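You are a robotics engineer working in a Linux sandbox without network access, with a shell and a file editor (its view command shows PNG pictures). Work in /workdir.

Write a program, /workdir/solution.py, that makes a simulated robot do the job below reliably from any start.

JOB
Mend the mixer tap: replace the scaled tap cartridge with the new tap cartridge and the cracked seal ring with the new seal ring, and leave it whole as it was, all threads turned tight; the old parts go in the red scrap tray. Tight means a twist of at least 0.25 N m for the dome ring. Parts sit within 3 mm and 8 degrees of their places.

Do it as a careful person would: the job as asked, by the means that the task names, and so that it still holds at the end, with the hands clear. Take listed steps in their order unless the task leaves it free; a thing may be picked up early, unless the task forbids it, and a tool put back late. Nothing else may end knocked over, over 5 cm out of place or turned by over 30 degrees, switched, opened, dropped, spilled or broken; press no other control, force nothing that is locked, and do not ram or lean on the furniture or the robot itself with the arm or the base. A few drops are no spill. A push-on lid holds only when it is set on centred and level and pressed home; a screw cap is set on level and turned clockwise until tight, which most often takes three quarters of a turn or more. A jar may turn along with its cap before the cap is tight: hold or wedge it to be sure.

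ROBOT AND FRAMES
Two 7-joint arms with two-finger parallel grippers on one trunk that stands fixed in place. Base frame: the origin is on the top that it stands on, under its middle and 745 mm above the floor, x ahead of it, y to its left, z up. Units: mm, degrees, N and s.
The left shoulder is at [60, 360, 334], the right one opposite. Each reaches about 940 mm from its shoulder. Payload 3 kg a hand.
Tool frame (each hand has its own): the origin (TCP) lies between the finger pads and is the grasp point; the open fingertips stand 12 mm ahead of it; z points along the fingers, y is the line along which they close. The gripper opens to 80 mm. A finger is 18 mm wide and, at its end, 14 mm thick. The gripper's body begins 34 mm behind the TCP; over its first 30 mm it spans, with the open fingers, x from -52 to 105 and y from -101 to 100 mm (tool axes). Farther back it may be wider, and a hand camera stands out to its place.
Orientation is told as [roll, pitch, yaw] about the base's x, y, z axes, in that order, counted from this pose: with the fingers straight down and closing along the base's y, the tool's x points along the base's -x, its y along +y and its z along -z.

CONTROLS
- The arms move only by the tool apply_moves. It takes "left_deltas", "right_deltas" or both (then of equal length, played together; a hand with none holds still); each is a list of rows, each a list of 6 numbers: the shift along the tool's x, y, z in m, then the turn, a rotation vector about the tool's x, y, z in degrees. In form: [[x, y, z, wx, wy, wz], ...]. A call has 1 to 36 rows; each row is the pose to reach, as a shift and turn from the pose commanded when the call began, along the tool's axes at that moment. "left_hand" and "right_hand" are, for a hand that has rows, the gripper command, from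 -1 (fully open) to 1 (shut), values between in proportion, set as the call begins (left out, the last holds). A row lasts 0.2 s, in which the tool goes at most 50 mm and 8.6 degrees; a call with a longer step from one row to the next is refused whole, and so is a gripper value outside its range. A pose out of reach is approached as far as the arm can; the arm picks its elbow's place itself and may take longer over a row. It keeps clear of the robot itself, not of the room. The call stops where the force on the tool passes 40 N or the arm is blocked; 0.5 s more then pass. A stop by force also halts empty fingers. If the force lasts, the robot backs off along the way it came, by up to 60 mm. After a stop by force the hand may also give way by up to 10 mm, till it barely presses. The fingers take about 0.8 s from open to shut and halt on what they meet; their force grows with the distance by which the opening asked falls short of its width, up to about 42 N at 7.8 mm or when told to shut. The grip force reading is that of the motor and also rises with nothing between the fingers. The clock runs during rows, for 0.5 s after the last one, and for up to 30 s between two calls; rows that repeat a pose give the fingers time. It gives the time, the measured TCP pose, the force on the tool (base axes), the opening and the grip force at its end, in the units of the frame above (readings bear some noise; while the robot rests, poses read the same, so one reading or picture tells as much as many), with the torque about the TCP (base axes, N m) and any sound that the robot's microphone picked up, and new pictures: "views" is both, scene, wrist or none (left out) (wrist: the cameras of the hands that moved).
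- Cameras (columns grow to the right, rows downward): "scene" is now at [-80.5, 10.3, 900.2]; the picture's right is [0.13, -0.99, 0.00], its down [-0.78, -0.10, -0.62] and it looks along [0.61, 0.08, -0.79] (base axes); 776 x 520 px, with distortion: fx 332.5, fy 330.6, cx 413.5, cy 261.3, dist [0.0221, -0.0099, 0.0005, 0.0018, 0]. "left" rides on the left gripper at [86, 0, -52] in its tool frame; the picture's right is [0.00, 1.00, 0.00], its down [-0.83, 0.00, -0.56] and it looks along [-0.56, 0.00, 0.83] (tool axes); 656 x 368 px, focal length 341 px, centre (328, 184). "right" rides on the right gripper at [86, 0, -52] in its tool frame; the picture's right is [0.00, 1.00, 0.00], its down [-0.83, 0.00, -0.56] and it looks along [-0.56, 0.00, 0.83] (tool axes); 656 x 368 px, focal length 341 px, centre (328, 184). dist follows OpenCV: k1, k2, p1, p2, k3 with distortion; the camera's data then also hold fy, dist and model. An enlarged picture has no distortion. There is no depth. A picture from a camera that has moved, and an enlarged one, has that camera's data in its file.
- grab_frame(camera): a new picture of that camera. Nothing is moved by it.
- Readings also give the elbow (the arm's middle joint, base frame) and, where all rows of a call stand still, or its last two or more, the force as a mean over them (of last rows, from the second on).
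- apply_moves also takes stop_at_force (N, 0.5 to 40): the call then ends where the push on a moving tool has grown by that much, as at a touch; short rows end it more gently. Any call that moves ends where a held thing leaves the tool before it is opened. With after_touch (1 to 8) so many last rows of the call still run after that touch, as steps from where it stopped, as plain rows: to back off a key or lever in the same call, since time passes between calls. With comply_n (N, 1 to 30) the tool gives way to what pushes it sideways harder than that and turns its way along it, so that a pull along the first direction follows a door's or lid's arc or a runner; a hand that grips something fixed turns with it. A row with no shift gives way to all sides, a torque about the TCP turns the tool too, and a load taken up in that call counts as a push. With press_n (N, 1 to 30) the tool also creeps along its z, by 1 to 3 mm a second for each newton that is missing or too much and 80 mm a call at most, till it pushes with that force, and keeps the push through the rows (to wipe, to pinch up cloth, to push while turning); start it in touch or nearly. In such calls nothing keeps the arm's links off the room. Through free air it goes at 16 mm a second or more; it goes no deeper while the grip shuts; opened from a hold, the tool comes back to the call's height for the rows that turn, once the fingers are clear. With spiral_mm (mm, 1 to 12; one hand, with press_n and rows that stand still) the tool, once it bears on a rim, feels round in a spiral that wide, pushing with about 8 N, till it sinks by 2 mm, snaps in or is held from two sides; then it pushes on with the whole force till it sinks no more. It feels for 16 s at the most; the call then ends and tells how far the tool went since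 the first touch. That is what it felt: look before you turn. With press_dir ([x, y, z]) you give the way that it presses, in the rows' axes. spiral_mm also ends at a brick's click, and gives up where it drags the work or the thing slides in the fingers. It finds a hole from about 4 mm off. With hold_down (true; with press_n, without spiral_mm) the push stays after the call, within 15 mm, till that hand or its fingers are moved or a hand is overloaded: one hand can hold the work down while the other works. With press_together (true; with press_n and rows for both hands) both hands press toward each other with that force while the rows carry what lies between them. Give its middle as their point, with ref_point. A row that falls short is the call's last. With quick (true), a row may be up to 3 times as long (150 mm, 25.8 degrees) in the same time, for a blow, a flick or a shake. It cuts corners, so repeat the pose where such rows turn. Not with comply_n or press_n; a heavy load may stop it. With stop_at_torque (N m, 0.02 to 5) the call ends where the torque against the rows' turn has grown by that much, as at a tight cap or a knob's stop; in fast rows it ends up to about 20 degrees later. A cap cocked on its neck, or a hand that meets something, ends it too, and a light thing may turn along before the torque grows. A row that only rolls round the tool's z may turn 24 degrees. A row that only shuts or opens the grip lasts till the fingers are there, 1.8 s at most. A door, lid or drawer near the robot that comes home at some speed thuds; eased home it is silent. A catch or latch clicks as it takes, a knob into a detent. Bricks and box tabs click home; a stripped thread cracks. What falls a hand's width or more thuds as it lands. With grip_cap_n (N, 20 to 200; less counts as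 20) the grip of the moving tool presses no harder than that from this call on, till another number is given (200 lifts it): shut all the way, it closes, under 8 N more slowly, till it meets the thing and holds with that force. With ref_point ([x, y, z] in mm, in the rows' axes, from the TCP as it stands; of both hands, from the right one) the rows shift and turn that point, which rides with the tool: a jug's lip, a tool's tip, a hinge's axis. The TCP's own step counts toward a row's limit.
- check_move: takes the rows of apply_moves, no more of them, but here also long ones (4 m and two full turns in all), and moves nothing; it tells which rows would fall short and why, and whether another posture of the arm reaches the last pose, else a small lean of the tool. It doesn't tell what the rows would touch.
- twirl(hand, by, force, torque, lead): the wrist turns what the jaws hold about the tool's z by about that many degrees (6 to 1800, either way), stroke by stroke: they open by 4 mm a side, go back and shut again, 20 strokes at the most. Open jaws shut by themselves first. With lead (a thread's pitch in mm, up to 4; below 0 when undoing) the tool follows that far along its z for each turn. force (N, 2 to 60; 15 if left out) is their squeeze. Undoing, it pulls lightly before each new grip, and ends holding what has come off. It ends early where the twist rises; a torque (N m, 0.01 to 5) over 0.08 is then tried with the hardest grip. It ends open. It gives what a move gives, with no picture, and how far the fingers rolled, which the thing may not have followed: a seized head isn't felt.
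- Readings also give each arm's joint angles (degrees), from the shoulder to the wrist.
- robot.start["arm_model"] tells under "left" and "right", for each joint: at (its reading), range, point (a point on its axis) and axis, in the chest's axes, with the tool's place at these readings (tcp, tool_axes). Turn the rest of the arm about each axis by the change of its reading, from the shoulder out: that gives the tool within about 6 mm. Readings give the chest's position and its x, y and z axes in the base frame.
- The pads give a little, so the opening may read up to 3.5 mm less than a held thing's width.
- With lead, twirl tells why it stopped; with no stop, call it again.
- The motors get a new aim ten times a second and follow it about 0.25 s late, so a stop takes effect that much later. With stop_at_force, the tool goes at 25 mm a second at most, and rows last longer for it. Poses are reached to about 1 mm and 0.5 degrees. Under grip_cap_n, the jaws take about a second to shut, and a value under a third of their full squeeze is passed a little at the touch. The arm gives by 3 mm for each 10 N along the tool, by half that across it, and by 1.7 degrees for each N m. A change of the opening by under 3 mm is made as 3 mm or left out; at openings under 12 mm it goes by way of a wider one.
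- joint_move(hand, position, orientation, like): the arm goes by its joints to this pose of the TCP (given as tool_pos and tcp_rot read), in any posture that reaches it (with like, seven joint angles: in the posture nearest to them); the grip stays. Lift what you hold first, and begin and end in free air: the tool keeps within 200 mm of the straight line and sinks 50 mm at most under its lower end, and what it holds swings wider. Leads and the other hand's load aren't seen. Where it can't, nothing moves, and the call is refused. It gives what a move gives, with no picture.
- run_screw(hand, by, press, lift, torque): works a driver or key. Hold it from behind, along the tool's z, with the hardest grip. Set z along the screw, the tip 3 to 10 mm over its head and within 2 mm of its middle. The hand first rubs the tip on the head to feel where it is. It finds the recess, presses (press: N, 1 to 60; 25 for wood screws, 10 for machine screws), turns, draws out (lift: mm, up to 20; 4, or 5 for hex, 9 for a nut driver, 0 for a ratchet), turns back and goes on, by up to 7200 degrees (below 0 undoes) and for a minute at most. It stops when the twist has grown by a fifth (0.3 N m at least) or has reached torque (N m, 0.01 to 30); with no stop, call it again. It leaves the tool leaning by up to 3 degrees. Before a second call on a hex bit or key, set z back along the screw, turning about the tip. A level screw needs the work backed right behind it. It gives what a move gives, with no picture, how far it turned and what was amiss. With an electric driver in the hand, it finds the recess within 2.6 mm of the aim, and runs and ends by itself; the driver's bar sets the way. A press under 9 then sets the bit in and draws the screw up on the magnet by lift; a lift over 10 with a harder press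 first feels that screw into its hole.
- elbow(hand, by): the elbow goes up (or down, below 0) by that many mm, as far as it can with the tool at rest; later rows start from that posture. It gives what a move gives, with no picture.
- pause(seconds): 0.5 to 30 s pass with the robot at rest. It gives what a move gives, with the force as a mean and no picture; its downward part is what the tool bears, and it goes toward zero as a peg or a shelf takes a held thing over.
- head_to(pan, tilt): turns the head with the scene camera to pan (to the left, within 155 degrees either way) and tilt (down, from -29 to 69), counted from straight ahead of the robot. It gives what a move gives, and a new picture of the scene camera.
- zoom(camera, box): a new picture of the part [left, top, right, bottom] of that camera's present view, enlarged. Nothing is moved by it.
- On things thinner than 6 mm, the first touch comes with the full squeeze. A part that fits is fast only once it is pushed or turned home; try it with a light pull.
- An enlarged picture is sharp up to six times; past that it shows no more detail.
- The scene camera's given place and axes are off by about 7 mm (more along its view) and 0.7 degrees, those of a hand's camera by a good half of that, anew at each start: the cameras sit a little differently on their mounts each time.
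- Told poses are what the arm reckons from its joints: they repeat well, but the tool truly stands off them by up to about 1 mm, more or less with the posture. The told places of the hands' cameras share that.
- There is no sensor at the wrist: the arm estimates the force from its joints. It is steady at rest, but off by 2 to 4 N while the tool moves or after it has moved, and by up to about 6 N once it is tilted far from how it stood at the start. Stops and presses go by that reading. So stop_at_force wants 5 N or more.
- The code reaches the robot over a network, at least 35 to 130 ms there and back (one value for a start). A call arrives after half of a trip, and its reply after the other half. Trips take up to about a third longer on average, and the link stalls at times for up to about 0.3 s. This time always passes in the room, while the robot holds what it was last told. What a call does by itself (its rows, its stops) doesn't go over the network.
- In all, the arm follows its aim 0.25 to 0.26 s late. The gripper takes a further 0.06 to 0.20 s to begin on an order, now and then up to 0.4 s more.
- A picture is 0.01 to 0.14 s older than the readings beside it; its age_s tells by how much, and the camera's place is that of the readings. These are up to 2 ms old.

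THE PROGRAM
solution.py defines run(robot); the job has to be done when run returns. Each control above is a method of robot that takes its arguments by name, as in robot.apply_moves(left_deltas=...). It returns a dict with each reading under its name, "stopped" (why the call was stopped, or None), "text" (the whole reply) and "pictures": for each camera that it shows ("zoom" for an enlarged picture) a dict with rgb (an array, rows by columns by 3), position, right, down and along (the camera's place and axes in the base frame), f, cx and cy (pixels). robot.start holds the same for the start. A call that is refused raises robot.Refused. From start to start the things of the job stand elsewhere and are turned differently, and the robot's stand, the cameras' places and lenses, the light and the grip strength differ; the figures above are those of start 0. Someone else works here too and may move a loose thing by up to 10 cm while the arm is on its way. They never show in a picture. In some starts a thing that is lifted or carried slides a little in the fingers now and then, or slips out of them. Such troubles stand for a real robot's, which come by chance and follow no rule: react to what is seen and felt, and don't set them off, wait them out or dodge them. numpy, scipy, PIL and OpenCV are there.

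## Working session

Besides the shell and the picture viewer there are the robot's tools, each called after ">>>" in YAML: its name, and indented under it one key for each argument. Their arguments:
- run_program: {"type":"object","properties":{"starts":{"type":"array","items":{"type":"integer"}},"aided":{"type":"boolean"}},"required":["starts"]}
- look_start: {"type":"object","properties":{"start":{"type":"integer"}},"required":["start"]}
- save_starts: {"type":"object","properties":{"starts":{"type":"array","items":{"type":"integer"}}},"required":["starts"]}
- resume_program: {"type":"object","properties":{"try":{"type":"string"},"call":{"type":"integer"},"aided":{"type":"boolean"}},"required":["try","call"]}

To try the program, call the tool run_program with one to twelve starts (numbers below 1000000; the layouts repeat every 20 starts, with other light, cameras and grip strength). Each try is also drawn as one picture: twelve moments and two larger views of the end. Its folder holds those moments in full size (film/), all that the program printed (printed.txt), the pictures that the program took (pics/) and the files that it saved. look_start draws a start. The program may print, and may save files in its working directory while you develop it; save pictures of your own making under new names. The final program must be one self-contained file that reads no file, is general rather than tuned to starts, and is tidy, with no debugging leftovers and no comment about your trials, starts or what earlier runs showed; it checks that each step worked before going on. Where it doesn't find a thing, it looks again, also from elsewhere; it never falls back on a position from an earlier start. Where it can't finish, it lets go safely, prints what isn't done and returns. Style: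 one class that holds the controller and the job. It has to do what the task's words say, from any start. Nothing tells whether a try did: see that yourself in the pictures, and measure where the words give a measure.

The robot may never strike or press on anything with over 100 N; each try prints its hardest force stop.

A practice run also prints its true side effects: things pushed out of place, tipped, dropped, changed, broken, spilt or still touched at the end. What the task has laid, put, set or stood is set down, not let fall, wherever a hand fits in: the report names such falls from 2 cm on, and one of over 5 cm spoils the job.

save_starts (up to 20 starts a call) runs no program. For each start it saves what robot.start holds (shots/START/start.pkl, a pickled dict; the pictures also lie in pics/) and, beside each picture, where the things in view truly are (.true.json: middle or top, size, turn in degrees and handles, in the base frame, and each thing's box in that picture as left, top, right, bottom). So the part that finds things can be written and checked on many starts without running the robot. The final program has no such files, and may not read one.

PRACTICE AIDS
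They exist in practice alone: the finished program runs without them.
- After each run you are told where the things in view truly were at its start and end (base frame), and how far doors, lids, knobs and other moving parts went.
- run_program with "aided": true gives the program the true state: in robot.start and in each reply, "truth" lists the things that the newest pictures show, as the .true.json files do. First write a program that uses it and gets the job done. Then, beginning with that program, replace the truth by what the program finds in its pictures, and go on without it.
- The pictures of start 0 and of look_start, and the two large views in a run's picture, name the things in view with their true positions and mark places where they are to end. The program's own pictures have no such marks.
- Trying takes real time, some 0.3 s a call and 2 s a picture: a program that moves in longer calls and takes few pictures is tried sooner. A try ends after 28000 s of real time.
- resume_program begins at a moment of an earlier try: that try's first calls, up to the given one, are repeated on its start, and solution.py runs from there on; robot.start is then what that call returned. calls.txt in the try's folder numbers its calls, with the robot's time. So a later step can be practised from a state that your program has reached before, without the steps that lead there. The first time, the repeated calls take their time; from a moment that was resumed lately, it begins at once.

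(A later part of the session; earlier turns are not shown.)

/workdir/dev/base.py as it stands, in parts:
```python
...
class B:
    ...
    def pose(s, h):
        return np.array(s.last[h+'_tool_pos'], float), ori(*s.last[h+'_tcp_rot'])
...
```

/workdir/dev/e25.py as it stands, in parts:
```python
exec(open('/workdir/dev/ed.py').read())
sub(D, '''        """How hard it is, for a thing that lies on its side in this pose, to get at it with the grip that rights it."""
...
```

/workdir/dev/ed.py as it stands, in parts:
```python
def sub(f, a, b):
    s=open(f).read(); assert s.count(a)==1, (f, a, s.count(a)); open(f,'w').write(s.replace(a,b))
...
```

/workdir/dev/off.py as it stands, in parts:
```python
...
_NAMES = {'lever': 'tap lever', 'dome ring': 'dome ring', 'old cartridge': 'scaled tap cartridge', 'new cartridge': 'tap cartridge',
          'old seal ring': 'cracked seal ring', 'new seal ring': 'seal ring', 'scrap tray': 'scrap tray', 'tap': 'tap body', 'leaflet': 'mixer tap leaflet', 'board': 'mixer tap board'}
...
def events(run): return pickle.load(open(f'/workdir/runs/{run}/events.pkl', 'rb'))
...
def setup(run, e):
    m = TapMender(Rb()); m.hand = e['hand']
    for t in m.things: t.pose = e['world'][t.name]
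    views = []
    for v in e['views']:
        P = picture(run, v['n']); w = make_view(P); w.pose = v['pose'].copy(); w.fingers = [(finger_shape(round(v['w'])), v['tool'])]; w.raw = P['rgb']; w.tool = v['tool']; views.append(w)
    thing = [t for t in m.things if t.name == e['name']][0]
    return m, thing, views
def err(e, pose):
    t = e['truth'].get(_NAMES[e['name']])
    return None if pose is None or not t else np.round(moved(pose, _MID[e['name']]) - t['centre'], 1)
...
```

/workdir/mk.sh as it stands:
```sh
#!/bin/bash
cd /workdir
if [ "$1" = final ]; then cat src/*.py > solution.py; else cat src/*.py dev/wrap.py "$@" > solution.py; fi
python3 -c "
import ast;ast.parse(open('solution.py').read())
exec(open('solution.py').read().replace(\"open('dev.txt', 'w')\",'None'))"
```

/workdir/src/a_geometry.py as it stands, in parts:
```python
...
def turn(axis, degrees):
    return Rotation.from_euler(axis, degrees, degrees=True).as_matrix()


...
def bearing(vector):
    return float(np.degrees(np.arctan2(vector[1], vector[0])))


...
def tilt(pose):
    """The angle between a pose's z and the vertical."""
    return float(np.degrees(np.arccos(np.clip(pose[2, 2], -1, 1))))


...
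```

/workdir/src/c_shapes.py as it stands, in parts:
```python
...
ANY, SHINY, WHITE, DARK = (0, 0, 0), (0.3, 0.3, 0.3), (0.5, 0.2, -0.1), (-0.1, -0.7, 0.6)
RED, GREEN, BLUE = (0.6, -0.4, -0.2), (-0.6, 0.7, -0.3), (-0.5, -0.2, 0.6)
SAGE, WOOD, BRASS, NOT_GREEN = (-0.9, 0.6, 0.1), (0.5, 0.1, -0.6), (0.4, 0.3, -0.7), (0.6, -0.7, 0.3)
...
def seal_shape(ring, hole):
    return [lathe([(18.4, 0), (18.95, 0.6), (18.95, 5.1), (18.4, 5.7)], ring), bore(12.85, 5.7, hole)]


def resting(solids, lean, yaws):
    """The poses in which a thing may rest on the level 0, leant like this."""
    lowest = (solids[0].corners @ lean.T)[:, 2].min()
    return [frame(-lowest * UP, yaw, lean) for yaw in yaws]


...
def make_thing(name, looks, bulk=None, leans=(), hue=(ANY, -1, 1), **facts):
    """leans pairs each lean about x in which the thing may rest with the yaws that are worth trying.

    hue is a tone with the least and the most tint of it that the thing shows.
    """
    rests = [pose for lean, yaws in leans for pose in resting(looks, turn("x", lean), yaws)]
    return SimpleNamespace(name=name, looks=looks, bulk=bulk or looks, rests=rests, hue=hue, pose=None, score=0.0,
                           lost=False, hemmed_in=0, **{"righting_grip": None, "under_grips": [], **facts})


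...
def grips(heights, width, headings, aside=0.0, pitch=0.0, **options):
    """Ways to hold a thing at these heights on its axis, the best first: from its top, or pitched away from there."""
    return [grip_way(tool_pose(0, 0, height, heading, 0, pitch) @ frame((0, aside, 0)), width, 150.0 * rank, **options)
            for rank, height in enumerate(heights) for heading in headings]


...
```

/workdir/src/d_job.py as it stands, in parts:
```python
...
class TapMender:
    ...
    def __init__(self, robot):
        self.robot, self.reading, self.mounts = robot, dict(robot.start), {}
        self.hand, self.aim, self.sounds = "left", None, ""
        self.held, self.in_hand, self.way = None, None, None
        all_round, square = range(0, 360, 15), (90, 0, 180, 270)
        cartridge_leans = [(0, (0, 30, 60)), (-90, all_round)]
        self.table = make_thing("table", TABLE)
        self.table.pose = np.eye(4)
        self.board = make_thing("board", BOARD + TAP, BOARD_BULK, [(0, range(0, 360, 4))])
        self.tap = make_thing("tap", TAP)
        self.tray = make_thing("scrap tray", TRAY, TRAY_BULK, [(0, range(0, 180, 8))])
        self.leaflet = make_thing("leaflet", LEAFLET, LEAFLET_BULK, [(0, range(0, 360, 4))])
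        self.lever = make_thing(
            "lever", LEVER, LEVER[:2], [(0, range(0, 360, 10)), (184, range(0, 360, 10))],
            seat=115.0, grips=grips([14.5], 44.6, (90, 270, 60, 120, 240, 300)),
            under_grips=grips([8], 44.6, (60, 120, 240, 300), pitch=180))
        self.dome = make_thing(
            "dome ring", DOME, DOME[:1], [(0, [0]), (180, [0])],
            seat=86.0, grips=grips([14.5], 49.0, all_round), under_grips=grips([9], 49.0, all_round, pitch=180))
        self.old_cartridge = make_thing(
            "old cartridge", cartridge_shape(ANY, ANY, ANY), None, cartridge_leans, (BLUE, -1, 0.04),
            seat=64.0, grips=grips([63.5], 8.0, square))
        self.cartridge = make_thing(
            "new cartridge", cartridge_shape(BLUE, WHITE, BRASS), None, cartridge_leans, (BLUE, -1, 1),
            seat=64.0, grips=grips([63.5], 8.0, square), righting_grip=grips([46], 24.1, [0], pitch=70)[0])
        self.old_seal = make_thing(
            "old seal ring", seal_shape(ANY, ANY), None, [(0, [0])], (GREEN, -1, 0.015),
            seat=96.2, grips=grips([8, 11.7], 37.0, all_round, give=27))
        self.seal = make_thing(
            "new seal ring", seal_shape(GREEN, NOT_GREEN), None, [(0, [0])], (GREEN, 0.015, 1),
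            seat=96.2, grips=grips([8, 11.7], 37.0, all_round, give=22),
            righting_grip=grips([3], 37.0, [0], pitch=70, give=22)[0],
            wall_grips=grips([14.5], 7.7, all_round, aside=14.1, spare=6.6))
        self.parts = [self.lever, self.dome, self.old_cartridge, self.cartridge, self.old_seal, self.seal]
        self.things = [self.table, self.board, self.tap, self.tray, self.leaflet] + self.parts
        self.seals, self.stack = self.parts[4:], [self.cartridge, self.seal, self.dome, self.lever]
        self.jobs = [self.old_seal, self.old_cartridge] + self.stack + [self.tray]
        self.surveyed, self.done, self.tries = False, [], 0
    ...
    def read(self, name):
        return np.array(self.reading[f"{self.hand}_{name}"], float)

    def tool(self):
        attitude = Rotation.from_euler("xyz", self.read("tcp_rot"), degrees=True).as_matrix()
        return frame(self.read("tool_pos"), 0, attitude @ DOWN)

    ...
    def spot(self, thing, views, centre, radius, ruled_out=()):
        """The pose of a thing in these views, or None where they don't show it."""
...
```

```bash
cd /workdir && cat dev/off.py; echo ------; cat dev/wrap.py; echo ------; cat dev/h3.py; echo -----; cat dev/opt.py; echo -----; cat dev/drop.py; echo -----; cat dev/t18.py; echo ----; cat dev/sh.sh; cat dev/ed.py
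```

```text
"""offline replay of logged looks"""
import pickle, json, time
exec(open("/workdir/dev/lib.py").read())
exec(src('abcd'))
_NAMES = {'lever': 'tap lever', 'dome ring': 'dome ring', 'old cartridge': 'scaled tap cartridge', 'new cartridge': 'tap cartridge',
          'old seal ring': 'cracked seal ring', 'new seal ring': 'seal ring', 'scrap tray': 'scrap tray', 'tap': 'tap body', 'leaflet': 'mixer tap leaflet', 'board': 'mixer tap board'}
_MID = {'lever': (0, -32.6, 16), 'dome ring': (0, 0, 12), 'old cartridge': (0, -1.5, 34), 'new cartridge': (0, -1.5, 34), 'old seal ring': (0, 0, 3), 'new seal ring': (0, 0, 3),
        'scrap tray': (0, 0, 12.5), 'tap': (0, -26.7, 54), 'leaflet': (0, 0, 133), 'board': (0, -15, 11)}
class Rb:
    start = {}; Refused = KeyError
    def check_move(s, **k): return {'text': 'ok'}
def events(run): return pickle.load(open(f'/workdir/runs/{run}/events.pkl', 'rb'))
def picture(run, n):
    calls = [int(l.split()[0]) for l in open(f'/workdir/runs/{run}/dev.txt') if l.endswith(' picture\n')]
    files = sorted((f for f in glob.glob(f'/workdir/runs/{run}/pics/*.png') if '/000_' not in f), key=lambda f: int(f.split('/')[-1].split('_')[0]))
    f = files[calls.index(n) + len(files) - len(calls)]
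    P = json.load(open(f[:-4] + '.json')); P = {k: np.array(v) if isinstance(v, list) else v for k, v in P.items()}
    P['rgb'] = cv2.imread(f)[..., ::-1].copy(); return P
def setup(run, e):
    m = TapMender(Rb()); m.hand = e['hand']
    for t in m.things: t.pose = e['world'][t.name]
    views = []
    for v in e['views']:
        P = picture(run, v['n']); w = make_view(P); w.pose = v['pose'].copy(); w.fingers = [(finger_shape(round(v['w'])), v['tool'])]; w.raw = P['rgb']; w.tool = v['tool']; views.append(w)
    thing = [t for t in m.things if t.name == e['name']][0]
    return m, thing, views
def err(e, pose):
    t = e['truth'].get(_NAMES[e['name']])
    return None if pose is None or not t else np.round(moved(pose, _MID[e['name']]) - t['centre'], 1)
RUNS = lambda n: sorted((r.split('/')[-1] for r in glob.glob(f'/workdir/runs/{n}_start*')), key=lambda r: int(r.split('start')[1]))
------


# ================================================================ DEV LOGGING (never part of the final program)
import pickle, time, traceback, sys
_LOG = open('dev.txt', 'w'); _EV = []; _T = {}; _PIC = [0]
_NAMES = {'lever': 'tap lever', 'dome ring': 'dome ring', 'old cartridge': 'scaled tap cartridge', 'new cartridge': 'tap cartridge',
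          'old seal ring': 'cracked seal ring', 'new seal ring': 'seal ring', 'scrap tray': 'scrap tray', 'tap': 'tap body', 'leaflet': 'mixer tap leaflet', 'board': 'mixer tap board'}
_MID = {'lever': (0, -32.6, 16), 'dome ring': (0, 0, 12), 'old cartridge': (0, -1.5, 34), 'new cartridge': (0, -1.5, 34), 'old seal ring': (0, 0, 3), 'new seal ring': (0, 0, 3),
        'scrap tray': (0, 0, 12.5), 'tap': (0, -26.7, 54), 'leaflet': (0, 0, 133), 'board': (0, -15, 11)}
def _log(*a): print(*a, file=_LOG, flush=True)
def _r(x, n=1): return np.round(np.asarray(x, float), n).tolist()
def _cmp(thing, pose):
    if pose is None: return 'None'
    t = _T.get(_NAMES.get(thing.name)); s = f"p {_r(pose[:3, 3])} yaw {bearing(pose[:3, 0]):.1f} tilt {tilt(pose):.1f}"
    if t and 'centre' in t: s += f" | err {_r(moved(pose, _MID[thing.name]) - t['centre'])} true yaw {t['yaw']} tilt {t['tilt']}"
    return s
class _Spy:
    def __init__(s, robot): s._r = robot; s.start = robot.start if 'scene' in robot.start.get('pictures', {}) else {**robot.start, 'pictures': {'scene': {'rgb': np.zeros((520, 776, 3))}}}; s.Refused = robot.Refused; s.n = 0; s._note(robot.start)
    def _note(s, o):
        for t in o.get('truth') or []: _T[t['name']] = t
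    def __getattr__(s, name):
        def f(**k):
            o = getattr(s._r, name)(**k); s.n += 1; s._note(o)
            if name == 'apply_moves':
                h = 'left' if 'left_deltas' in k else 'right'; rows = k[h + '_deltas']
                _log(f"    {s.n} t{o['clock']} {h[0]} n{len(rows)} d{_r(np.array(rows[-1]) * [1000, 1000, 1000, 1, 1, 1])}", {a: b for a, b in k.items() if 'deltas' not in a} or '',
                     '->', o[h + '_tool_pos'], o[h + '_tcp_rot'], 'F', o[h + '_wrist_force'], 'T', o[h + '_ft_torque'][2], 'w', o[h + '_grip_width'], 'g', o[h + '_grip_force'], 'J', [round(x) for x in o[h + '_joint angles']], 'E', round(o[h + '_elbow'][2]),
                     'HEARD ' + str(o['heard']) if o.get('heard') else '', 'STOP ' + o['stopped'][:110] if o['stopped'] else '', 'SHORT' if 'out of reach' in o['text'] else '')
            elif name in ('grab_frame', 'zoom'): _PIC[0] = s.n; _log(f"    {s.n} picture")
            elif name in ('elbow', 'joint_move'): _log(f"    {s.n} {name}", k, '->', o[k['hand'] + '_tool_pos'], 'J', [round(x) for x in o[k['hand'] + '_joint angles']], 'E', round(o[k['hand'] + '_elbow'][2]))
            elif name == 'check_move': _log(f"    {s.n} check", o['text'][:100])
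            return o
        return f
def _wrap(name, after=None):
    inner = getattr(TapMender, name)
    def f(self, *a, **k):
        t0 = time.process_time()
        if after is None: _log(f"# {name}", *[x.name for x in a if hasattr(x, 'name')], f"(call {self.robot.n} t{self.reading['clock']})")
        try: out = inner(self, *a, **k)
        except RuntimeError as e: _log(f"  !! {name}: {e}"); raise
        except Exception: _log(traceback.format_exc()[-900:]); raise
        if after: _log(f"  {name} [{time.process_time() - t0:.1f}s]", after(self, out, *a))
        return out
    setattr(TapMender, name, f)
def _keep(self, kind, thing, views, pose):
    _EV.append(dict(kind=kind, name=thing.name, pose=pose, views=[dict(n=v.n, pose=v.pose.copy(), tool=v.tool, w=v.w) for v in views if hasattr(v, 'n')],
                    world={t.name: t.pose for t in self.things}, truth=dict(_T), hand=self.hand))
_look = TapMender.look
def _l(self):
    v = _look(self); v.n = _PIC[0]; v.tool = self.tool(); v.w = float(self.read('grip_width')); self._view = v; return v
TapMender.look = _l
def _spot(self, pose, thing, views, *a):
    _keep(self, 'spot', thing, views, pose)
    return f"{thing.name}: {_cmp(thing, pose)} like {[round(float(likeness(thing.looks, pose, [v])), 2) for v in views] if pose is not None else ''}" + (f' tint {tint(thing.looks, pose, views, thing.hue[0]):.2f}' if pose is not None and any(thing.hue[0]) else '')
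_cg = TapMender.check_grip
def _cg2(self):
    self._old = self.in_hand; return _cg(self)
TapMender.check_grip = _cg2
def _grip(self, ok):
    p, o = self.in_hand, self._old; _keep(self, 'grip', self.held, [self._view], o)
    return f"{self.held.name}: {ok} diff {_r(p[:3, 3] - o[:3, 3])} rot {_r(Rotation.from_matrix(p[:3, :3] @ o[:3, :3].T).as_rotvec(degrees=True))} like {likeness(self.held.looks, p, [self._view]):.2f} {_cmp(self.held, self.tool() @ p)}"
_wrap('spot', _spot); _wrap('check_grip', _grip)
_wrap('refit_tap', lambda s, o, v: f"{_cmp(s.tap, s.tap.pose)} like {likeness(TAP, s.tap.pose, v):.2f}")
_wrap('calibrate', lambda s, o: f"{_cmp(s.tap, s.tap.pose)} like {likeness(s.board.looks, s.tap.pose, o):.2f} mount {_r(s.mounts[s.hand][:3, 3])}")
_wrap('choose', lambda s, o, *a: o and (_r(posture(s.hand, o[0])), o[1] and (round(o[1].cost), round(o[1].opening))))
_wrap('confirm', lambda s, o, t: (_keep(s, 'confirm', t, [s._view], t.pose), f"{t.name} {_cmp(t, t.pose)} like {likeness(t.looks, t.pose, [s._view]):.2f}")[1])
for _n in ('survey', 'take_off', 'scrap', 'fit_cartridge', 'fit_seal', 'fit_dome', 'fit_lever', 'free_hand', 'put_down', 'pick_up', 'tighten', 'insert', 'refit', 'recover', 'make_room', 'turn_over', 'take_over', 'strip'): _wrap(_n)
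def run(robot):
    try: TapMender(_Spy(robot)).run()
    except Exception: _log(traceback.format_exc()); print(traceback.format_exc()[-600:])
    pickle.dump(_EV, open('events.pkl', 'wb'))
------

def _survey(self):
    self.aim = self.tool(); self.use("right")
    run, call, lost, done = _RESUME
    ev = [e for e in pickle.load(open(f'/workdir/runs/{run}/events.pkl', 'rb')) if e['views'] and e['views'][0]['n'] <= call]
    for t in self.things: t.pose = ev[-1]['world'][t.name]
    self.move([raised(self.aim, max(0, 250 - self.aim[2, 3]))], 10)
    if self.elbow_swing() > 70: self.park()
    self.calibrate()
    for n in lost: getattr(self, n).lost = True
    self.done = [getattr(self, n) for n in done]
    self.surveyed = True
TapMender.survey = _survey
-----
_RESUME=('060_start56',185,['cartridge'],['old_seal','old_cartridge'])
-----

# ---- DEV: lets go of the load now and then in mid-carry, to exercise the recovery
import random
_DROPS = {}
_play = TapMender.play
def _p(self, rows, **options):
    t = self.held
    key = t and (t.name, len(self.done))
    if t and not options and len(rows) > 7 and np.hypot(*rows[-1][:2]) > 0.02 and _DROPS.get(key, 0) < 1 and random.random() < _P.get(t.name, _P['*']):
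        _DROPS[key] = _DROPS.get(key, 0) + 1
        k = random.randrange(1, len(rows) - 2); aim = self.aim
        _play(self, rows[:k])
        rest = [row_to(self.aim, after_row(aim, r)) for r in rows[k:k + 3]]
        _log(f"# DROP {t.name} at {_r(t.pose[:3, 3])}")
        self.held = None
        _play(self, rest, **{f"{self.hand}_hand": float(np.clip(1 - (self.way.widths[1] + 8) / 40, -1, 1))})
        t.pose = self.tool() @ self.in_hand
        self.lose(t)
    return _play(self, rows, **options)
TapMender.play = _p
_P = {'*': 0.35}
-----
exec(open('/workdir/dev/off.py').read())
import sys
ims=[]
for run,name,k in eval(sys.argv[1]):
    ev=[e for e in events(run) if e['kind']=='spot' and e['name']==name]; e=ev[k]
    m,th,vs=setup(run,e); t=e['truth'].get(_NAMES[name]); print(run,len(ev),len(vs),{a:b for a,b in t.items() if a in('centre','yaw','tilt','size','axes')})
    row=[]
    for v in (vs*4)[:4]:
        c=project(v,np.array([t['centre']],float))[0]; im=cv2.copyMakeBorder(v.raw,200,200,200,200,0); c=np.clip(c,-80,[736,448]).astype(int)+200
        row.append(cv2.resize(im[c[1]-110:c[1]+110,c[0]-110:c[0]+110],None,fx=1.5,fy=1.5,interpolation=cv2.INTER_CUBIC))
    ims.append(np.hstack(row))
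cv2.imwrite('/workdir/v.png',np.vstack(ims)[...,::-1])
----
#!/bin/bash
# compact view of a dev log: sh.sh RUN FROMCALL TOCALL
awk -v a=$2 -v b=$3 '{ if ($1 ~ /^[0-9]+$/) n=$1+0; if (n>=a && n<=b) print }' /workdir/runs/$1/dev.txt | grep -v 'picture\|refit_tap' | sed -E "s/ +([0-9]+) t[0-9.]+ (. n[0-9]+) d\[[^]]*\].*-> (\[[^]]*\]) (\[[^]]*\]) F (\[[^]]*\]) (T [-0-9.]+) (w [0-9.]+) g [-0-9.]+ (J \[[^]]*\]) E [0-9]+/\1 \2 \3 \4 F\5 \7 \8/" | cut -c1-${4:-175}
def sub(f, a, b):
    s=open(f).read(); assert s.count(a)==1, (f, a, s.count(a)); open(f,'w').write(s.replace(a,b))
A='/workdir/src/a_geometry.py'; B='/workdir/src/b_vision.py'; C='/workdir/src/c_shapes.py'; D='/workdir/src/d_job.py'; W='/workdir/dev/wrap.py'
```

```bash
cd /workdir && grep -v '^    ' runs/063_start9/dev.txt | head -150 | cut -c1-200
```

```text
# survey (call 0 t0.0)
  calibrate [0.9s] p [395.6, 55.9, 0.0] yaw 44.9 tilt 0.0 | err [-0.5, -1.0, 0.0] true yaw 45.0 tilt 0 like 0.62 mount [0.3, 1.6, -5.3]
  spot [4.2s] leaflet: p [200.9, 216.2, 0.4] yaw 45.2 tilt 0.0 | err [1.9, -0.8, 0.4] true yaw 44.0 tilt 0 like [0.57, 0.0, 0.75, 0.7, 0.56]
  spot [1.1s] scrap tray: p [567.8, 124.3, 11.3] yaw 44.9 tilt 0.0 | err [-0.2, -0.7, -1.2] true yaw 45.0 tilt 0 like [0.71, 0.8, 0.86, 0.7, 0.0]
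  spot [4.0s] new cartridge: p [426.5, 218.8, 10.8] yaw 112.7 tilt 0.0 | err [-0.1, 0.4, -1.2] true yaw 117.0 tilt 0 like [0.78, 0.0, 0.76, 0.74, 0.0] tint 0.10
  spot [0.8s] new seal ring: p [505.8, 237.3, 18.4] yaw 0.3 tilt 0.0 | err [-0.2, 0.3, -1.6] true yaw 45.0 tilt 0 like [0.78, 0.74, 0.82, 0.73, 0.0] tint 0.11
# take_off lever (call 18 t27.0)
  refit_tap [0.1s] p [395.8, 56.3, 0.0] yaw 45.3 tilt 0.0 | err [-0.2, -0.4, 0.0] true yaw 45.0 tilt 0 like 0.53
  spot [0.1s] lever: p [395.8, 56.3, 114.9] yaw 44.7 tilt 0.0 | err [-0.3, -0.8, -0.1] true yaw 45.0 tilt 0 like [0.8, 0.79]
# pick_up lever (call 22 t44.5)
  choose [0.0s] ([395.8, 56.3, 129.4, 134.7, 0.0, 0.0], (0, 58))
  confirm [0.0s] lever p [395.5, 56.5, 114.9] yaw 44.5 tilt 0.0 | err [-0.6, -0.7, -0.1] true yaw 45.0 tilt 0 like 0.73
# put_down (call 29 t54.6)
  choose [0.0s] ([296.6, -57.4, 26.9, 105.0, 0.0, 0.0], None)
  !! put_down: the lever slipped out of the fingers
  !! take_off: the lever slipped out of the fingers
# free_hand (call 30 t57.5)
# recover lever (call 32 t59.6)
  spot [6.7s] lever: p [254.8, -11.3, 36.7] yaw -158.9 tilt 156.8 | err [-14.4, -6.8, -4.8] true yaw -64.0 tilt 90 like [0.15, 0.43]
  spot [11.2s] lever: None like 
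  spot [19.1s] lever: p [717.0, 122.8, 26.6] yaw 141.6 tilt 160.2 | err [415.6, 137.1, -16.1] true yaw -64.0 tilt 90 like [0.41, 0.17, 0.0, 0.0]
  calibrate [1.2s] p [395.8, 56.3, 0.0] yaw 45.3 tilt 0.0 | err [0.8, -0.4, 0.0] true yaw 45.0 tilt 0 like 0.56 mount [4.1, 2.7, -8.9]
  spot [8.8s] lever: p [590.0, 19.5, 23.0] yaw 120.7 tilt 176.0 | err [284.1, 40.2, -20.7] true yaw -64.0 tilt 90 like [0.0, 0.38]
  spot [9.3s] lever: None like 
  spot [19.3s] lever: p [753.0, 134.5, 25.8] yaw -95.0 tilt 160.4 | err [509.3, 174.8, -18.5] true yaw -64.0 tilt 90 like [0.0, 0.0, 0.43, 0.31]
  spot [8.6s] lever: None like 
  spot [19.2s] lever: p [438.3, 558.8, 28.5] yaw 125.1 tilt 161.5 | err [133.2, 584.3, -20.8] true yaw -64.0 tilt 90 like [0.0, 0.38, 0.46, 0.0]
  spot [7.8s] lever: p [432.6, 401.4, 22.4] yaw 169.8 tilt 176.2 | err [149.8, 406.4, -21.4] true yaw -64.0 tilt 90 like [0.0, 0.38]
  spot [6.2s] lever: p [433.9, 539.8, 27.7] yaw -47.6 tilt 161.2 | err [177.1, 603.5, -18.1] true yaw -64.0 tilt 90 like [0.0, 0.4]
  spot [8.2s] lever: p [416.8, 388.4, 26.6] yaw 162.2 tilt 159.2 | err [132.4, 392.3, -13.5] true yaw -64.0 tilt 90 like [0.0, 0.54]
  spot [17.7s] lever: p [737.1, 125.6, 21.4] yaw -87.3 tilt 175.5 | err [493.8, 165.4, -22.1] true yaw -64.0 tilt 90 like [0.31, 0.37, 0.0, 0.0]
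  spot [8.6s] lever: p [616.5, 18.7, 22.8] yaw 122.1 tilt 175.9 | err [311.0, 38.8, -20.8] true yaw -64.0 tilt 90 like [0.0, 0.41]
  spot [8.4s] lever: p [604.9, 162.3, 38.1] yaw 10.0 tilt 176.7 | err [322.2, 233.2, -6.0] true yaw -64.0 tilt 90 like [0.42, 0.28]
  spot [12.7s] lever: p [759.5, 205.6, 23.1] yaw -69.9 tilt 176.2 | err [514.0, 255.1, -20.7] true yaw -64.0 tilt 90 like [0.0, 0.5]
  !! recover: the lever is not to be seen
# free_hand (call 140 t415.7)
# recover lever (call 141 t430.4)
  spot [19.9s] lever: p [755.6, 134.8, 24.5] yaw -94.0 tilt 160.3 | err [511.9, 175.5, -19.6] true yaw -64.0 tilt 90 like [0.32, 0.47, 0.0, 0.0]
  spot [8.6s] lever: None like 
  spot [18.2s] lever: p [437.5, 561.6, 30.1] yaw 118.5 tilt 164.3 | err [135.3, 580.4, -17.6] true yaw -64.0 tilt 90 like [0.0, 0.37, 0.44, 0.0]
  spot [8.5s] lever: p [433.6, 398.4, 22.3] yaw 169.2 tilt 176.4 | err [150.3, 403.5, -21.7] true yaw -64.0 tilt 90 like [0.0, 0.36]
  spot [6.9s] lever: p [431.6, 540.4, 26.4] yaw -47.2 tilt 156.4 | err [180.3, 603.7, -8.0] true yaw -64.0 tilt 90 like [0.0, 0.42]
  spot [9.3s] lever: p [426.5, 387.1, 26.5] yaw 173.1 tilt 161.3 | err [140.2, 393.9, -19.7] true yaw -64.0 tilt 90 like [0.0, 0.41]
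  spot [18.5s] lever: p [689.5, 99.9, 25.7] yaw 136.8 tilt 158.9 | err [394.8, 110.3, -19.9] true yaw -64.0 tilt 90 like [0.41, 0.37, 0.0, 0.0]
  spot [8.8s] lever: p [558.7, 78.3, 16.2] yaw -80.5 tilt 21.2 | err [250.4, 105.3, 0.9] true yaw -64.0 tilt 90 like [0.58, 0.0]
  spot [13.3s] lever: p [717.8, 108.2, 23.0] yaw -43.0 tilt 176.2 | err [463.7, 170.8, -20.8] true yaw -64.0 tilt 90 like [0.5, 0.0]
  spot [9.6s] lever: p [592.7, 7.4, 22.3] yaw 120.3 tilt 176.2 | err [286.7, 28.4, -21.5] true yaw -64.0 tilt 90 like [0.0, 0.46]
  !! recover: the lever is not to be seen
# free_hand (call 202 t655.3)
# recover lever (call 203 t667.0)
  spot [20.8s] lever: p [750.3, 131.2, 25.2] yaw -91.7 tilt 160.1 | err [506.7, 173.2, -18.6] true yaw -64.0 tilt 90 like [0.31, 0.45, 0.0, 0.0]
  spot [8.7s] lever: None like 
  spot [20.7s] lever: p [438.3, 564.1, 26.1] yaw 127.1 tilt 162.2 | err [133.5, 588.1, -22.7] true yaw -64.0 tilt 90 like [0.0, 0.37, 0.4, 0.0]
  spot [9.2s] lever: None like 
  spot [19.3s] lever: p [717.7, 129.3, 26.8] yaw 136.7 tilt 158.6 | err [423.0, 139.7, -18.8] true yaw -64.0 tilt 90 like [0.45, 0.37, 0.0, 0.0]
  spot [10.4s] lever: p [587.8, 23.6, 27.1] yaw 123.5 tilt 161.8 | err [287.6, 39.6, -20.2] true yaw -64.0 tilt 90 like [0.0, 0.44]
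  spot [11.2s] lever: p [445.9, 8.1, 37.0] yaw 92.7 tilt 163.7 | err [140.1, 40.1, -14.2] true yaw -64.0 tilt 90 like [0.0, 0.4]
  spot [12.0s] lever: p [306.8, -28.6, 38.8] yaw 111.8 tilt 165.3 | err [3.7, 0.3, -14.8] true yaw -64.0 tilt 90 like [0.38, 0.0]
  !! recover: the lever is not to be seen
# free_hand (call 259 t884.4)
# recover lever (call 260 t897.2)
  spot [21.0s] lever: p [750.2, 131.1, 26.4] yaw -92.1 tilt 159.3 | err [506.7, 172.9, -17.0] true yaw -64.0 tilt 90 like [0.33, 0.47, 0.0, 0.0]
  spot [9.1s] lever: None like 
  spot [18.8s] lever: p [436.7, 573.2, 31.6] yaw 135.5 tilt 155.5 | err [136.3, 584.2, -4.7] true yaw -64.0 tilt 90 like [0.0, 0.39, 0.42, 0.0]
  spot [8.3s] lever: None like 
  spot [19.4s] lever: p [737.1, 122.0, 26.9] yaw -90.3 tilt 159.4 | err [493.5, 164.8, -16.5] true yaw -64.0 tilt 90 like [0.34, 0.44, 0.0, 0.0]
  spot [8.8s] lever: None like 
  !! recover: the lever is not to be seen
# free_hand (call 304 t1067.6)
# recover lever (call 305 t1078.7)
  spot [19.7s] lever: p [752.3, 131.7, 24.1] yaw -93.3 tilt 160.2 | err [508.2, 173.2, -20.8] true yaw -64.0 tilt 90 like [0.29, 0.45, 0.0, 0.0]
  spot [8.2s] lever: p [631.7, 23.0, 23.1] yaw 122.5 tilt 176.0 | err [326.3, 42.8, -20.6] true yaw -64.0 tilt 90 like [0.0, 0.45]
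  spot [8.3s] lever: p [489.3, 16.3, 37.9] yaw 100.7 tilt 159.0 | err [179.3, 44.0, -3.1] true yaw -64.0 tilt 90 like [0.0, 0.46]
  spot [11.1s] lever: p [655.3, 50.9, 23.7] yaw -92.1 tilt 159.7 | err [411.5, 92.8, -20.4] true yaw -64.0 tilt 90 like [0.0, 0.57]
  spot [19.9s] lever: p [438.1, 560.9, 24.8] yaw 124.5 tilt 178.2 | err [133.8, 580.2, -20.1] true yaw -64.0 tilt 90 like [0.0, 0.44, 0.43, 0.0]
  spot [7.9s] lever: p [432.2, 399.3, 22.2] yaw 169.5 tilt 176.6 | err [149.2, 404.4, -21.9] true yaw -64.0 tilt 90 like [0.0, 0.37]
  spot [6.9s] lever: p [360.7, 471.4, 26.6] yaw -43.7 tilt 162.9 | err [100.3, 531.0, -27.4] true yaw -64.0 tilt 90 like [0.0, 0.44]
  spot [8.8s] lever: p [264.7, 454.3, 25.8] yaw -138.8 tilt 159.8 | err [4.9, 464.1, -19.3] true yaw -64.0 tilt 90 like [0.0, 0.48]
  spot [19.6s] lever: p [735.3, 122.0, 24.9] yaw -90.5 tilt 159.8 | err [491.3, 165.0, -19.4] true yaw -64.0 tilt 90 like [0.27, 0.41, 0.0, 0.0]
  spot [8.4s] lever: p [612.9, 16.2, 23.0] yaw 121.6 tilt 175.9 | err [307.2, 36.5, -20.7] true yaw -64.0 tilt 90 like [0.0, 0.43]
  spot [8.6s] lever: p [537.3, -68.3, 28.9] yaw -46.7 tilt 165.2 | err [279.2, -10.0, -24.6] true yaw -64.0 tilt 90 like [0.49, 0.31]
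  spot [8.7s] lever: None like 
  !! recover: the lever is not to be seen
# free_hand (call 379 t1348.9)
# recover lever (call 380 t1359.7)
  spot [19.8s] lever: None like 
  spot [20.3s] lever: p [441.5, 563.6, 23.9] yaw 124.0 tilt 177.3 | err [136.8, 583.2, -20.5] true yaw -64.0 tilt 90 like [0.0, 0.36, 0.44, 0.0]
  spot [10.2s] lever: None like 
  spot [24.5s] lever: p [739.7, 121.2, 23.7] yaw -89.5 tilt 159.7 | err [495.7, 164.6, -20.2] true yaw -64.0 tilt 90 like [0.34, 0.4, 0.0, 0.0]
  spot [11.4s] lever: None like 
  !! recover: the lever is not to be seen
# free_hand (call 418 t1506.2)
```

```bash
cd /workdir && cp -r src dev/src_bak4 && grep -n "resting\|rests" src/*.py dev/mc.py && cat > dev/e26.py <<'EOF'
exec(open('/workdir/dev/ed.py').read())
sub(C, '''def resting(solids, lean, yaws):
    """The poses in which a thing may rest on the level 0, leant like this."""
    lowest =''', '''def resting(solids, yaws, about_x, about_y=0):
    """The poses in which a thing may rest on the level 0: leant about y, then about x, and turned by these yaws."""
    lean = turn("yx", (about_y, about_x))
    lowest =''')
sub(C, '''    """leans pairs each lean about x in which the thing may rest with the yaws that are worth trying.
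''', '''    """leans lists the ways in which the thing may rest: the yaws that are worth trying, and how it leans.
''')
sub(C, '''[pose for lean, yaws in leans for pose in resting(looks, turn("x", lean), yaws)]''', '''[pose for lean in leans for pose in resting(looks, *lean)]''')
sub(D, '''        all_round, square = range(0, 360, 15), (90, 0, 180, 270)
        cartridge_leans = [(0, (0, 30, 60)), (-90, all_round)]
''', '''        all_round, finely, square = range(0, 360, 15), range(0, 360, 10), (90, 0, 180, 270)
        cartridge_leans = [((0, 30, 60), 0), (all_round, -90), (all_round, -60)]
''')
sub(D, '''BOARD_BULK, [(0, range(0, 360, 4))])''', '''BOARD_BULK, [(range(0, 360, 4), 0)])''')
sub(D, '''[(0, range(0, 180, 8))]''', '''[(range(0, 180, 8), 0)]''')
sub(D, '''LEAFLET_BULK, [(0, range(0, 360, 4))])''', '''LEAFLET_BULK, [(range(0, 360, 4), 0)])''')
sub(D, '''[(0, range(0, 360, 10)), (184, range(0, 360, 10))],''', '''[(finely, 0), (finely, 184), (finely, 10, 90), (finely, 10, -90)],''')
sub(D, '''            under_grips=grips([8], 44.6, (60, 120, 240, 300), pitch=180))''', '''            under_grips=grips([8], 44.6, (60, 120, 240, 300), pitch=180),
            righting_grip=grips([2], 44.6, [0], pitch=70)[0])''')
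sub(D, '''DOME[:1], [(0, [0]), (180, [0])],''', '''DOME[:1], [([0], 0), ([0], 180), (all_round, 90)],''')
sub(D, '''under_grips=grips([9], 49.0, all_round, pitch=180))''', '''under_grips=grips([9], 49.0, all_round, pitch=180),
            righting_grip=grips([9], 49.0, [0], pitch=70)[0])''')
sub(D, '''seal_shape(ANY, ANY), None, [(0, [0])]''', '''seal_shape(ANY, ANY), None, [([0], 0)]''')
sub(D, '''seal_shape(GREEN, NOT_GREEN), None, [(0, [0])]''', '''seal_shape(GREEN, NOT_GREEN), None, [([0], 0)]''')
EOF
python3 dev/e26.py && cat > dev/t19.py <<'EOF'
exec(open('/workdir/dev/off.py').read())
import sys
run, name, n = sys.argv[1], sys.argv[2], eval(sys.argv[3])
ev=[e for e in events(run) if e['kind']=='spot' and e['name']==name]
print(len(ev), [(e['views'][0]['n'], len(e['views'])) for e in ev if e['views']])
for k in n:
    e=ev[k]; m,th,vs=setup(run,e); th.lost=True; t0=time.time()
    centre = th.pose[:3,3] if th.pose is not None else vs[0].tool[:3,3]
    if len(vs)<4 and th.pose is None: centre=vs[0].tool[:3,3]
    p=m.spot(th,vs,centre,160 if len(vs)<4 else 450)
    t=e['truth'].get(_NAMES[name])
    print(k,len(vs),'score %.2f'%th.score,'err',err(e,p),None if p is None else (round(tilt(p),1), round(bearing(p[:3,0]))),'true',t['centre'],t['tilt'],t['yaw'],'%.1fs'%(time.time()-t0))
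EOF
python3 dev/t19.py 063_start9 lever "[1,2,3]"; grep -v '^    ' runs/063_start16/dev.txt | grep -n -A6 DROP | cut -c1-170 | head -60
```

```text
src/b_vision.py:163:def search(solids, rests, view, allowed, count=6):
src/b_vision.py:164:    """Slides a thing over the picture in each of its resting poses; gives the likeliest poses.
src/b_vision.py:174:    for rest in rests:
src/c_shapes.py:55:def resting(solids, lean, yaws):
src/c_shapes.py:78:    rests = [pose for lean, yaws in leans for pose in resting(looks, turn("x", lean), yaws)]
src/c_shapes.py:79:    return SimpleNamespace(name=name, looks=looks, bulk=bulk or looks, rests=rests, hue=hue, pose=None, score=0.0,
src/d_job.py:260:        for pose in search(thing.looks, [raised(rest, BOARD_TOP) for rest in thing.rests], view, allowed):
src/d_job.py:381:            seeds = search(solids, self.board.rests, view, lambda p: (np.abs(p[..., :2] - [500, 0]) < 400).all(-1))
dev/mc.py:30:        rest=th.rests[rng.integers(len(th.rests))]
57 [(20, 2), (35, 2), (39, 2), (43, 4), (69, 2), (74, 2), (78, 4), (87, 2), (94, 4), (104, 2), (108, 2), (112, 2), (117, 4), (127, 2), (134, 2), (138, 2), (143, 4), (153, 2), (158, 4), (168, 2), (172, 2), (176, 2), (183, 4), (191, 2), (195, 2), (200, 2), (206, 4), (216, 2), (221, 4), (231, 2), (236, 4), (246, 2), (253, 2), (257, 2), (262, 4), (272, 2), (277, 4), (287, 2), (292, 4), (302, 2), (308, 4), (320, 2), (327, 2), (331, 2), (335, 4), (345, 2), (349, 2), (353, 2), (358, 4), (368, 2), (373, 2), (377, 2), (382, 4), (390, 4), (399, 2), (406, 4), (416, 2)]
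1 2 score 0.59 err [-0.4 -0.3 -1.5] (88.9, -57) true [277.0, -38.0, 30.0] 90 -64.0 12.1s
2 2 score 0.54 err [-0.2  0.4 -1.7] (88.7, -58) true [277.0, -38.0, 30.0] 90 -64.0 27.1s
3 4 score 0.64 err [-1.1 -0.5 -2.7] (88.3, -56) true [277.0, -38.0, 30.0] 90 -64.0 30.5s
15:# DROP lever at [416.9, -76.3, 145.0]
16-  !! put_down: the lever slipped out of the fingers
17-  !! take_off: the lever slipped out of the fingers
18-# free_hand (call 31 t57.9)
19-# recover lever (call 33 t59.8)
20-  spot [6.5s] lever: p [413.4, -84.4, 12.6] yaw 26.4 tilt 0.0 | err [-0.1, -1.6, 0.6] true yaw 29.0 tilt 0 like [0.61, 0.51]
21-  spot [10.8s] lever: p [413.2, -84.1, 11.9] yaw 28.2 tilt 0.0 | err [0.6, -0.8, -0.1] true yaw 29.0 tilt 0 like [0.6, 0.59]
--
30:# DROP dome ring at [502.5, 20.6, 127.7]
31-  !! put_down: the dome ring slipped out of the fingers
32-  !! take_off: the dome ring slipped out of the fingers
33-# free_hand (call 85 t159.8)
34-# recover dome ring (call 87 t162.1)
35-  refit_tap [0.1s] p [502.3, 20.3, 0.0] yaw 44.9 tilt 0.0 | err [1.1, -0.6, -0.0] true yaw 45.0 tilt 0 like 0.46
36-  spot [0.7s] dome ring: p [502.0, 20.3, 90.1] yaw 44.9 tilt 0.0 | err [-0.0, -0.7, -0.9] true yaw 166.0 tilt 0 like [0.62, 0.62]
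--
58:# DROP old cartridge at [647.0, 61.1, 115.8]
59-  !! put_down: the old cartridge slipped out of the fingers
60-  !! scrap: the old cartridge slipped out of the fingers
61-# free_hand (call 136 t235.9)
62-# recover old cartridge (call 138 t238.4)
63-  spot [4.9s] old cartridge: None like 
64-  spot [11.8s] old cartridge: None like 
```

```bash
cd /workdir && python3 dev/t19.py 063_start16 'old cartridge' "[]"; grep -v '^    ' runs/063_start16/dev.txt | sed -n 50,75p | cut -c1-170
```

```text
25 [(125, 2), (141, 2), (145, 4), (153, 4), (161, 4), (169, 4), (180, 4), (188, 4), (196, 4), (205, 4), (213, 4), (221, 4), (230, 4), (238, 2), (242, 4), (250, 4), (261, 4), (269, 4), (277, 2), (281, 2), (285, 4), (294, 4), (302, 2), (306, 4), (314, 4)]
  spot [0.1s] scrap tray: p [674.3, 89.0, 12.2] yaw 44.7 tilt 0.0 | err [0.3, -1.0, -0.3] true yaw 45.0 tilt 0 like [0.86, 0.83]
  refit_tap [0.1s] p [502.4, 20.5, 0.0] yaw 45.1 tilt 0.0 | err [0.4, -0.3, -0.0] true yaw 46.0 tilt 0 like 0.50
  spot [0.1s] old cartridge: p [502.5, 20.2, 63.4] yaw 40.4 tilt 0.0 | err [0.5, 0.1, -0.6] true yaw 45.0 tilt 0 like [0.59, 0.59] tint 0.00
# pick_up old cartridge (call 127 t221.6)
  choose [0.0s] ([502.5, 20.2, 126.9, 130.4, 0.0, 0.0], (0, 21))
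  confirm [0.0s] old cartridge p [502.5, 20.3, 63.4] yaw 40.4 tilt 0.0 | err [0.4, 0.2, -0.6] true yaw 45.0 tilt 0 like 0.31
# put_down scrap tray (call 134 t232.1)
  choose [0.0s] ([646.2, 62.0, 80.4, 134.7, 0.0, 0.0], None)
# DROP old cartridge at [647.0, 61.1, 115.8]
  !! put_down: the old cartridge slipped out of the fingers
  !! scrap: the old cartridge slipped out of the fingers
# free_hand (call 136 t235.9)
# recover old cartridge (call 138 t238.4)
  spot [4.9s] old cartridge: None like 
  spot [11.8s] old cartridge: None like 
  spot [10.4s] old cartridge: None like 
  spot [10.5s] old cartridge: None like 
  spot [10.0s] old cartridge: None like 
  !! recover: the old cartridge is not to be seen
# free_hand (call 175 t328.2)
# recover old cartridge (call 178 t345.0)
  spot [11.2s] old cartridge: None like 
  spot [11.3s] old cartridge: None like 
  spot [10.7s] old cartridge: None like 
  !! recover: the old cartridge is not to be seen
# free_hand (call 202 t404.2)
```

```bash
cd /workdir && python3 dev/t19.py 063_start16 'old cartridge' "[1,2,3,4]"; python3 dev/t18.py "[('063_start16','old cartridge',1),('063_start16','old cartridge',2),('063_start16','old cartridge',3)]"
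```

```text
25 [(125, 2), (141, 2), (145, 4), (153, 4), (161, 4), (169, 4), (180, 4), (188, 4), (196, 4), (205, 4), (213, 4), (221, 4), (230, 4), (238, 2), (242, 4), (250, 4), (261, 4), (269, 4), (277, 2), (281, 2), (285, 4), (294, 4), (302, 2), (306, 4), (314, 4)]
1 2 score 0.53 err [ 0.  -0.4  0.4] (58.1, 77) true [615.0, 75.0, 49.0] 59 76.0 9.3s
2 4 score 0.52 err [ 0.3 -0.6 -0.1] (58.7, 76) true [615.0, 75.0, 49.0] 59 76.0 19.3s
3 4 score 0.50 err [-0.  -1.5  0.1] (59.2, 77) true [615.0, 75.0, 49.0] 59 76.0 16.5s
4 4 score 0.45 err [-0.  -0.9  0.4] (58.1, 76) true [615.0, 75.0, 49.0] 59 76.0 16.8s
063_start16 25 2 {'centre': [615.0, 75.0, 49.0], 'size': [35.0, 38.0, 68.0], 'yaw': 76.0, 'tilt': 59}
063_start16 25 4 {'centre': [615.0, 75.0, 49.0], 'size': [35.0, 38.0, 68.0], 'yaw': 76.0, 'tilt': 59}
063_start16 25 4 {'centre': [615.0, 75.0, 49.0], 'size': [35.0, 38.0, 68.0], 'yaw': 76.0, 'tilt': 59}
```

View /workdir/v.png

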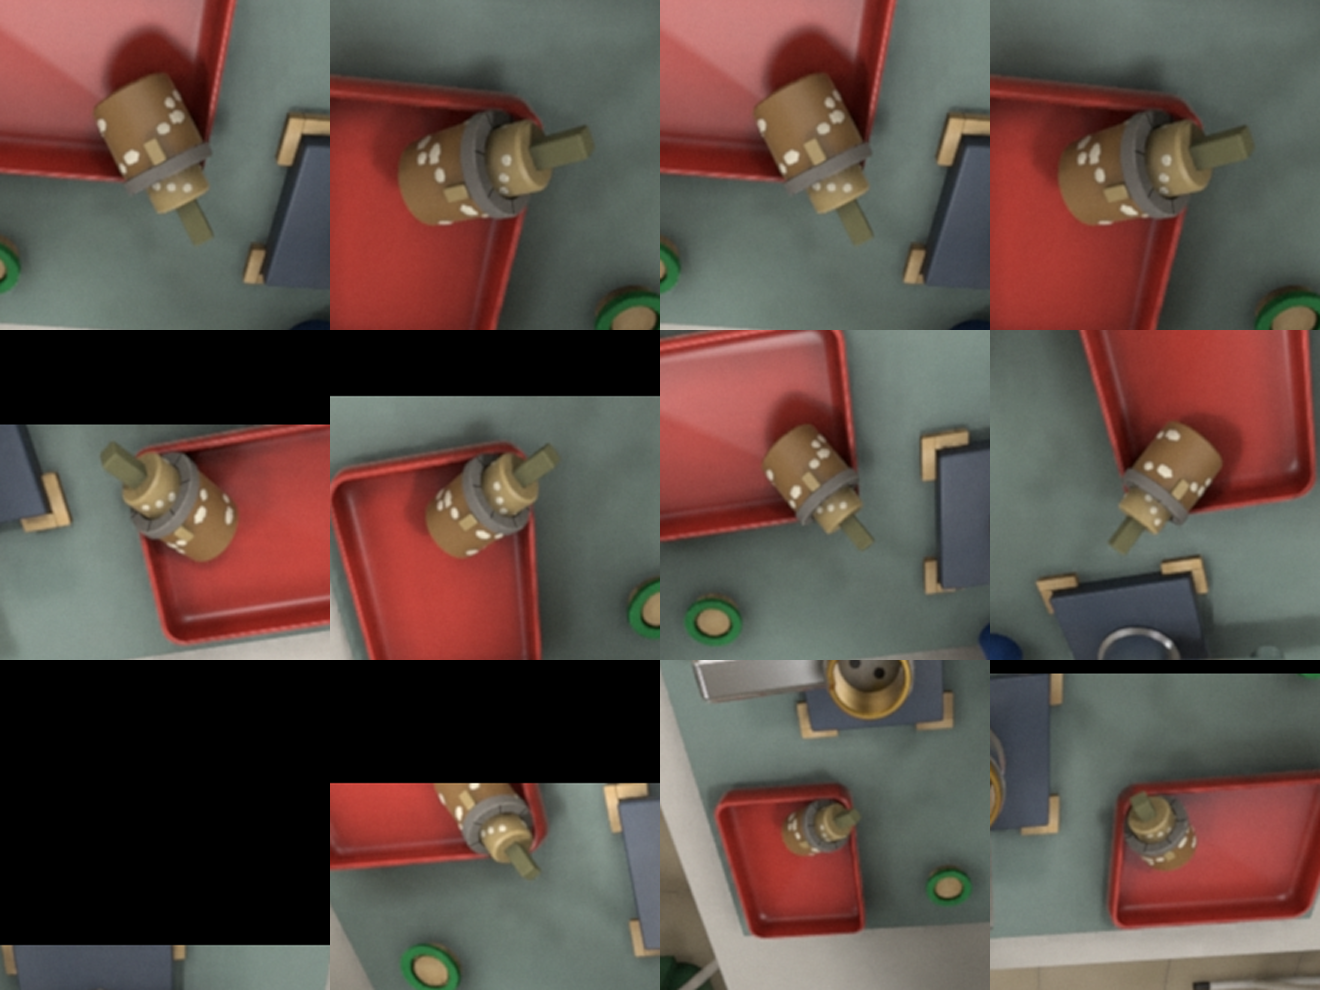

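```bash
cd /workdir && echo "_RESUME=('063_start9',32,['lever'],[])" > dev/opt.py && ./mk.sh dev/h3.py dev/opt.py && sed -n 28,36p runs/063_start9/calls.txt | cut -c1-160
```

```text
28 53.7 s apply_moves
29 54.6 s apply_moves
30 57.5 s apply_moves
31 58.8 s apply_moves
32 59.6 s apply_moves
33 61.8 s apply_moves
34 63.0 s apply_moves
35 63.1 s grab_frame
36 66.1 s apply_moves
```

>>> resume_program:
  try: "063_start9"
  call: 32
  aided: true

```text
start 9: the program ran to its end; ended at 689 s after 368 calls; force stops 1, the hardest at 40 N; side effects: none; picture: runs/064_start9/film.png
truly, at the start (base frame, mm): tap cartridge middle [428.0, 219.0, 46.0], turned 117.0 degrees; seal ring middle [506.0, 237.0, 23.0], turned 45.0 degrees; dome ring middle [396.0, 57.0, 98.0], turned 45.0 degrees; tap lever middle [419.0, 34.0, 131.0], turned 45.0 degrees; red scrap tray top [568.0, 125.0, 16.0], turned 45.0 degrees; scrap tray middle [568.0, 125.0, 25.0], turned 45.0 degrees; blue pyjama top middle [315.0, 618.0, 39.0], its own corners (two of the hem, then the upper outer ends) [[503.0, 601.0, 2.0], [298.0, 804.0, 2.0], [281.0, 682.0, 47.0], [375.0, 582.0, 47.0]], the middle of its top edge [385.0, 689.0, 47.0], 43% lying open; tap body middle [415.0, 38.0, 54.0], turned 45.0 degrees; mixer tap board middle [407.0, 46.0, 11.0], turned 45.0 degrees
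truly, at the end (base frame, mm): seal ring middle [395.0, 56.0, 99.0], turned 15.0 degrees; dome ring middle [396.0, 56.0, 98.0], turned 157.0 degrees; tap lever middle [417.0, 32.0, 131.0], turned 42.0 degrees; scaled tap cartridge middle [542.0, 97.0, 50.0], turned 44.0 degrees; cracked seal ring middle [598.0, 151.0, 19.0], turned 134.0 degrees; red scrap tray top [570.0, 124.0, 16.0], turned 43.0 degrees; blue pyjama top middle [315.0, 618.0, 39.0], its own corners (two of the hem, then the upper outer ends) [[503.0, 601.0, 2.0], [298.0, 804.0, 2.0], [281.0, 682.0, 47.0], [375.0, 582.0, 47.0]], the middle of its top edge [385.0, 689.0, 47.0], 43% lying open
Trouble in fitting the lever: the arm was stopped on its way
Trouble in freeing the hand: the arm was stopped on its way
The tap is mended.
```

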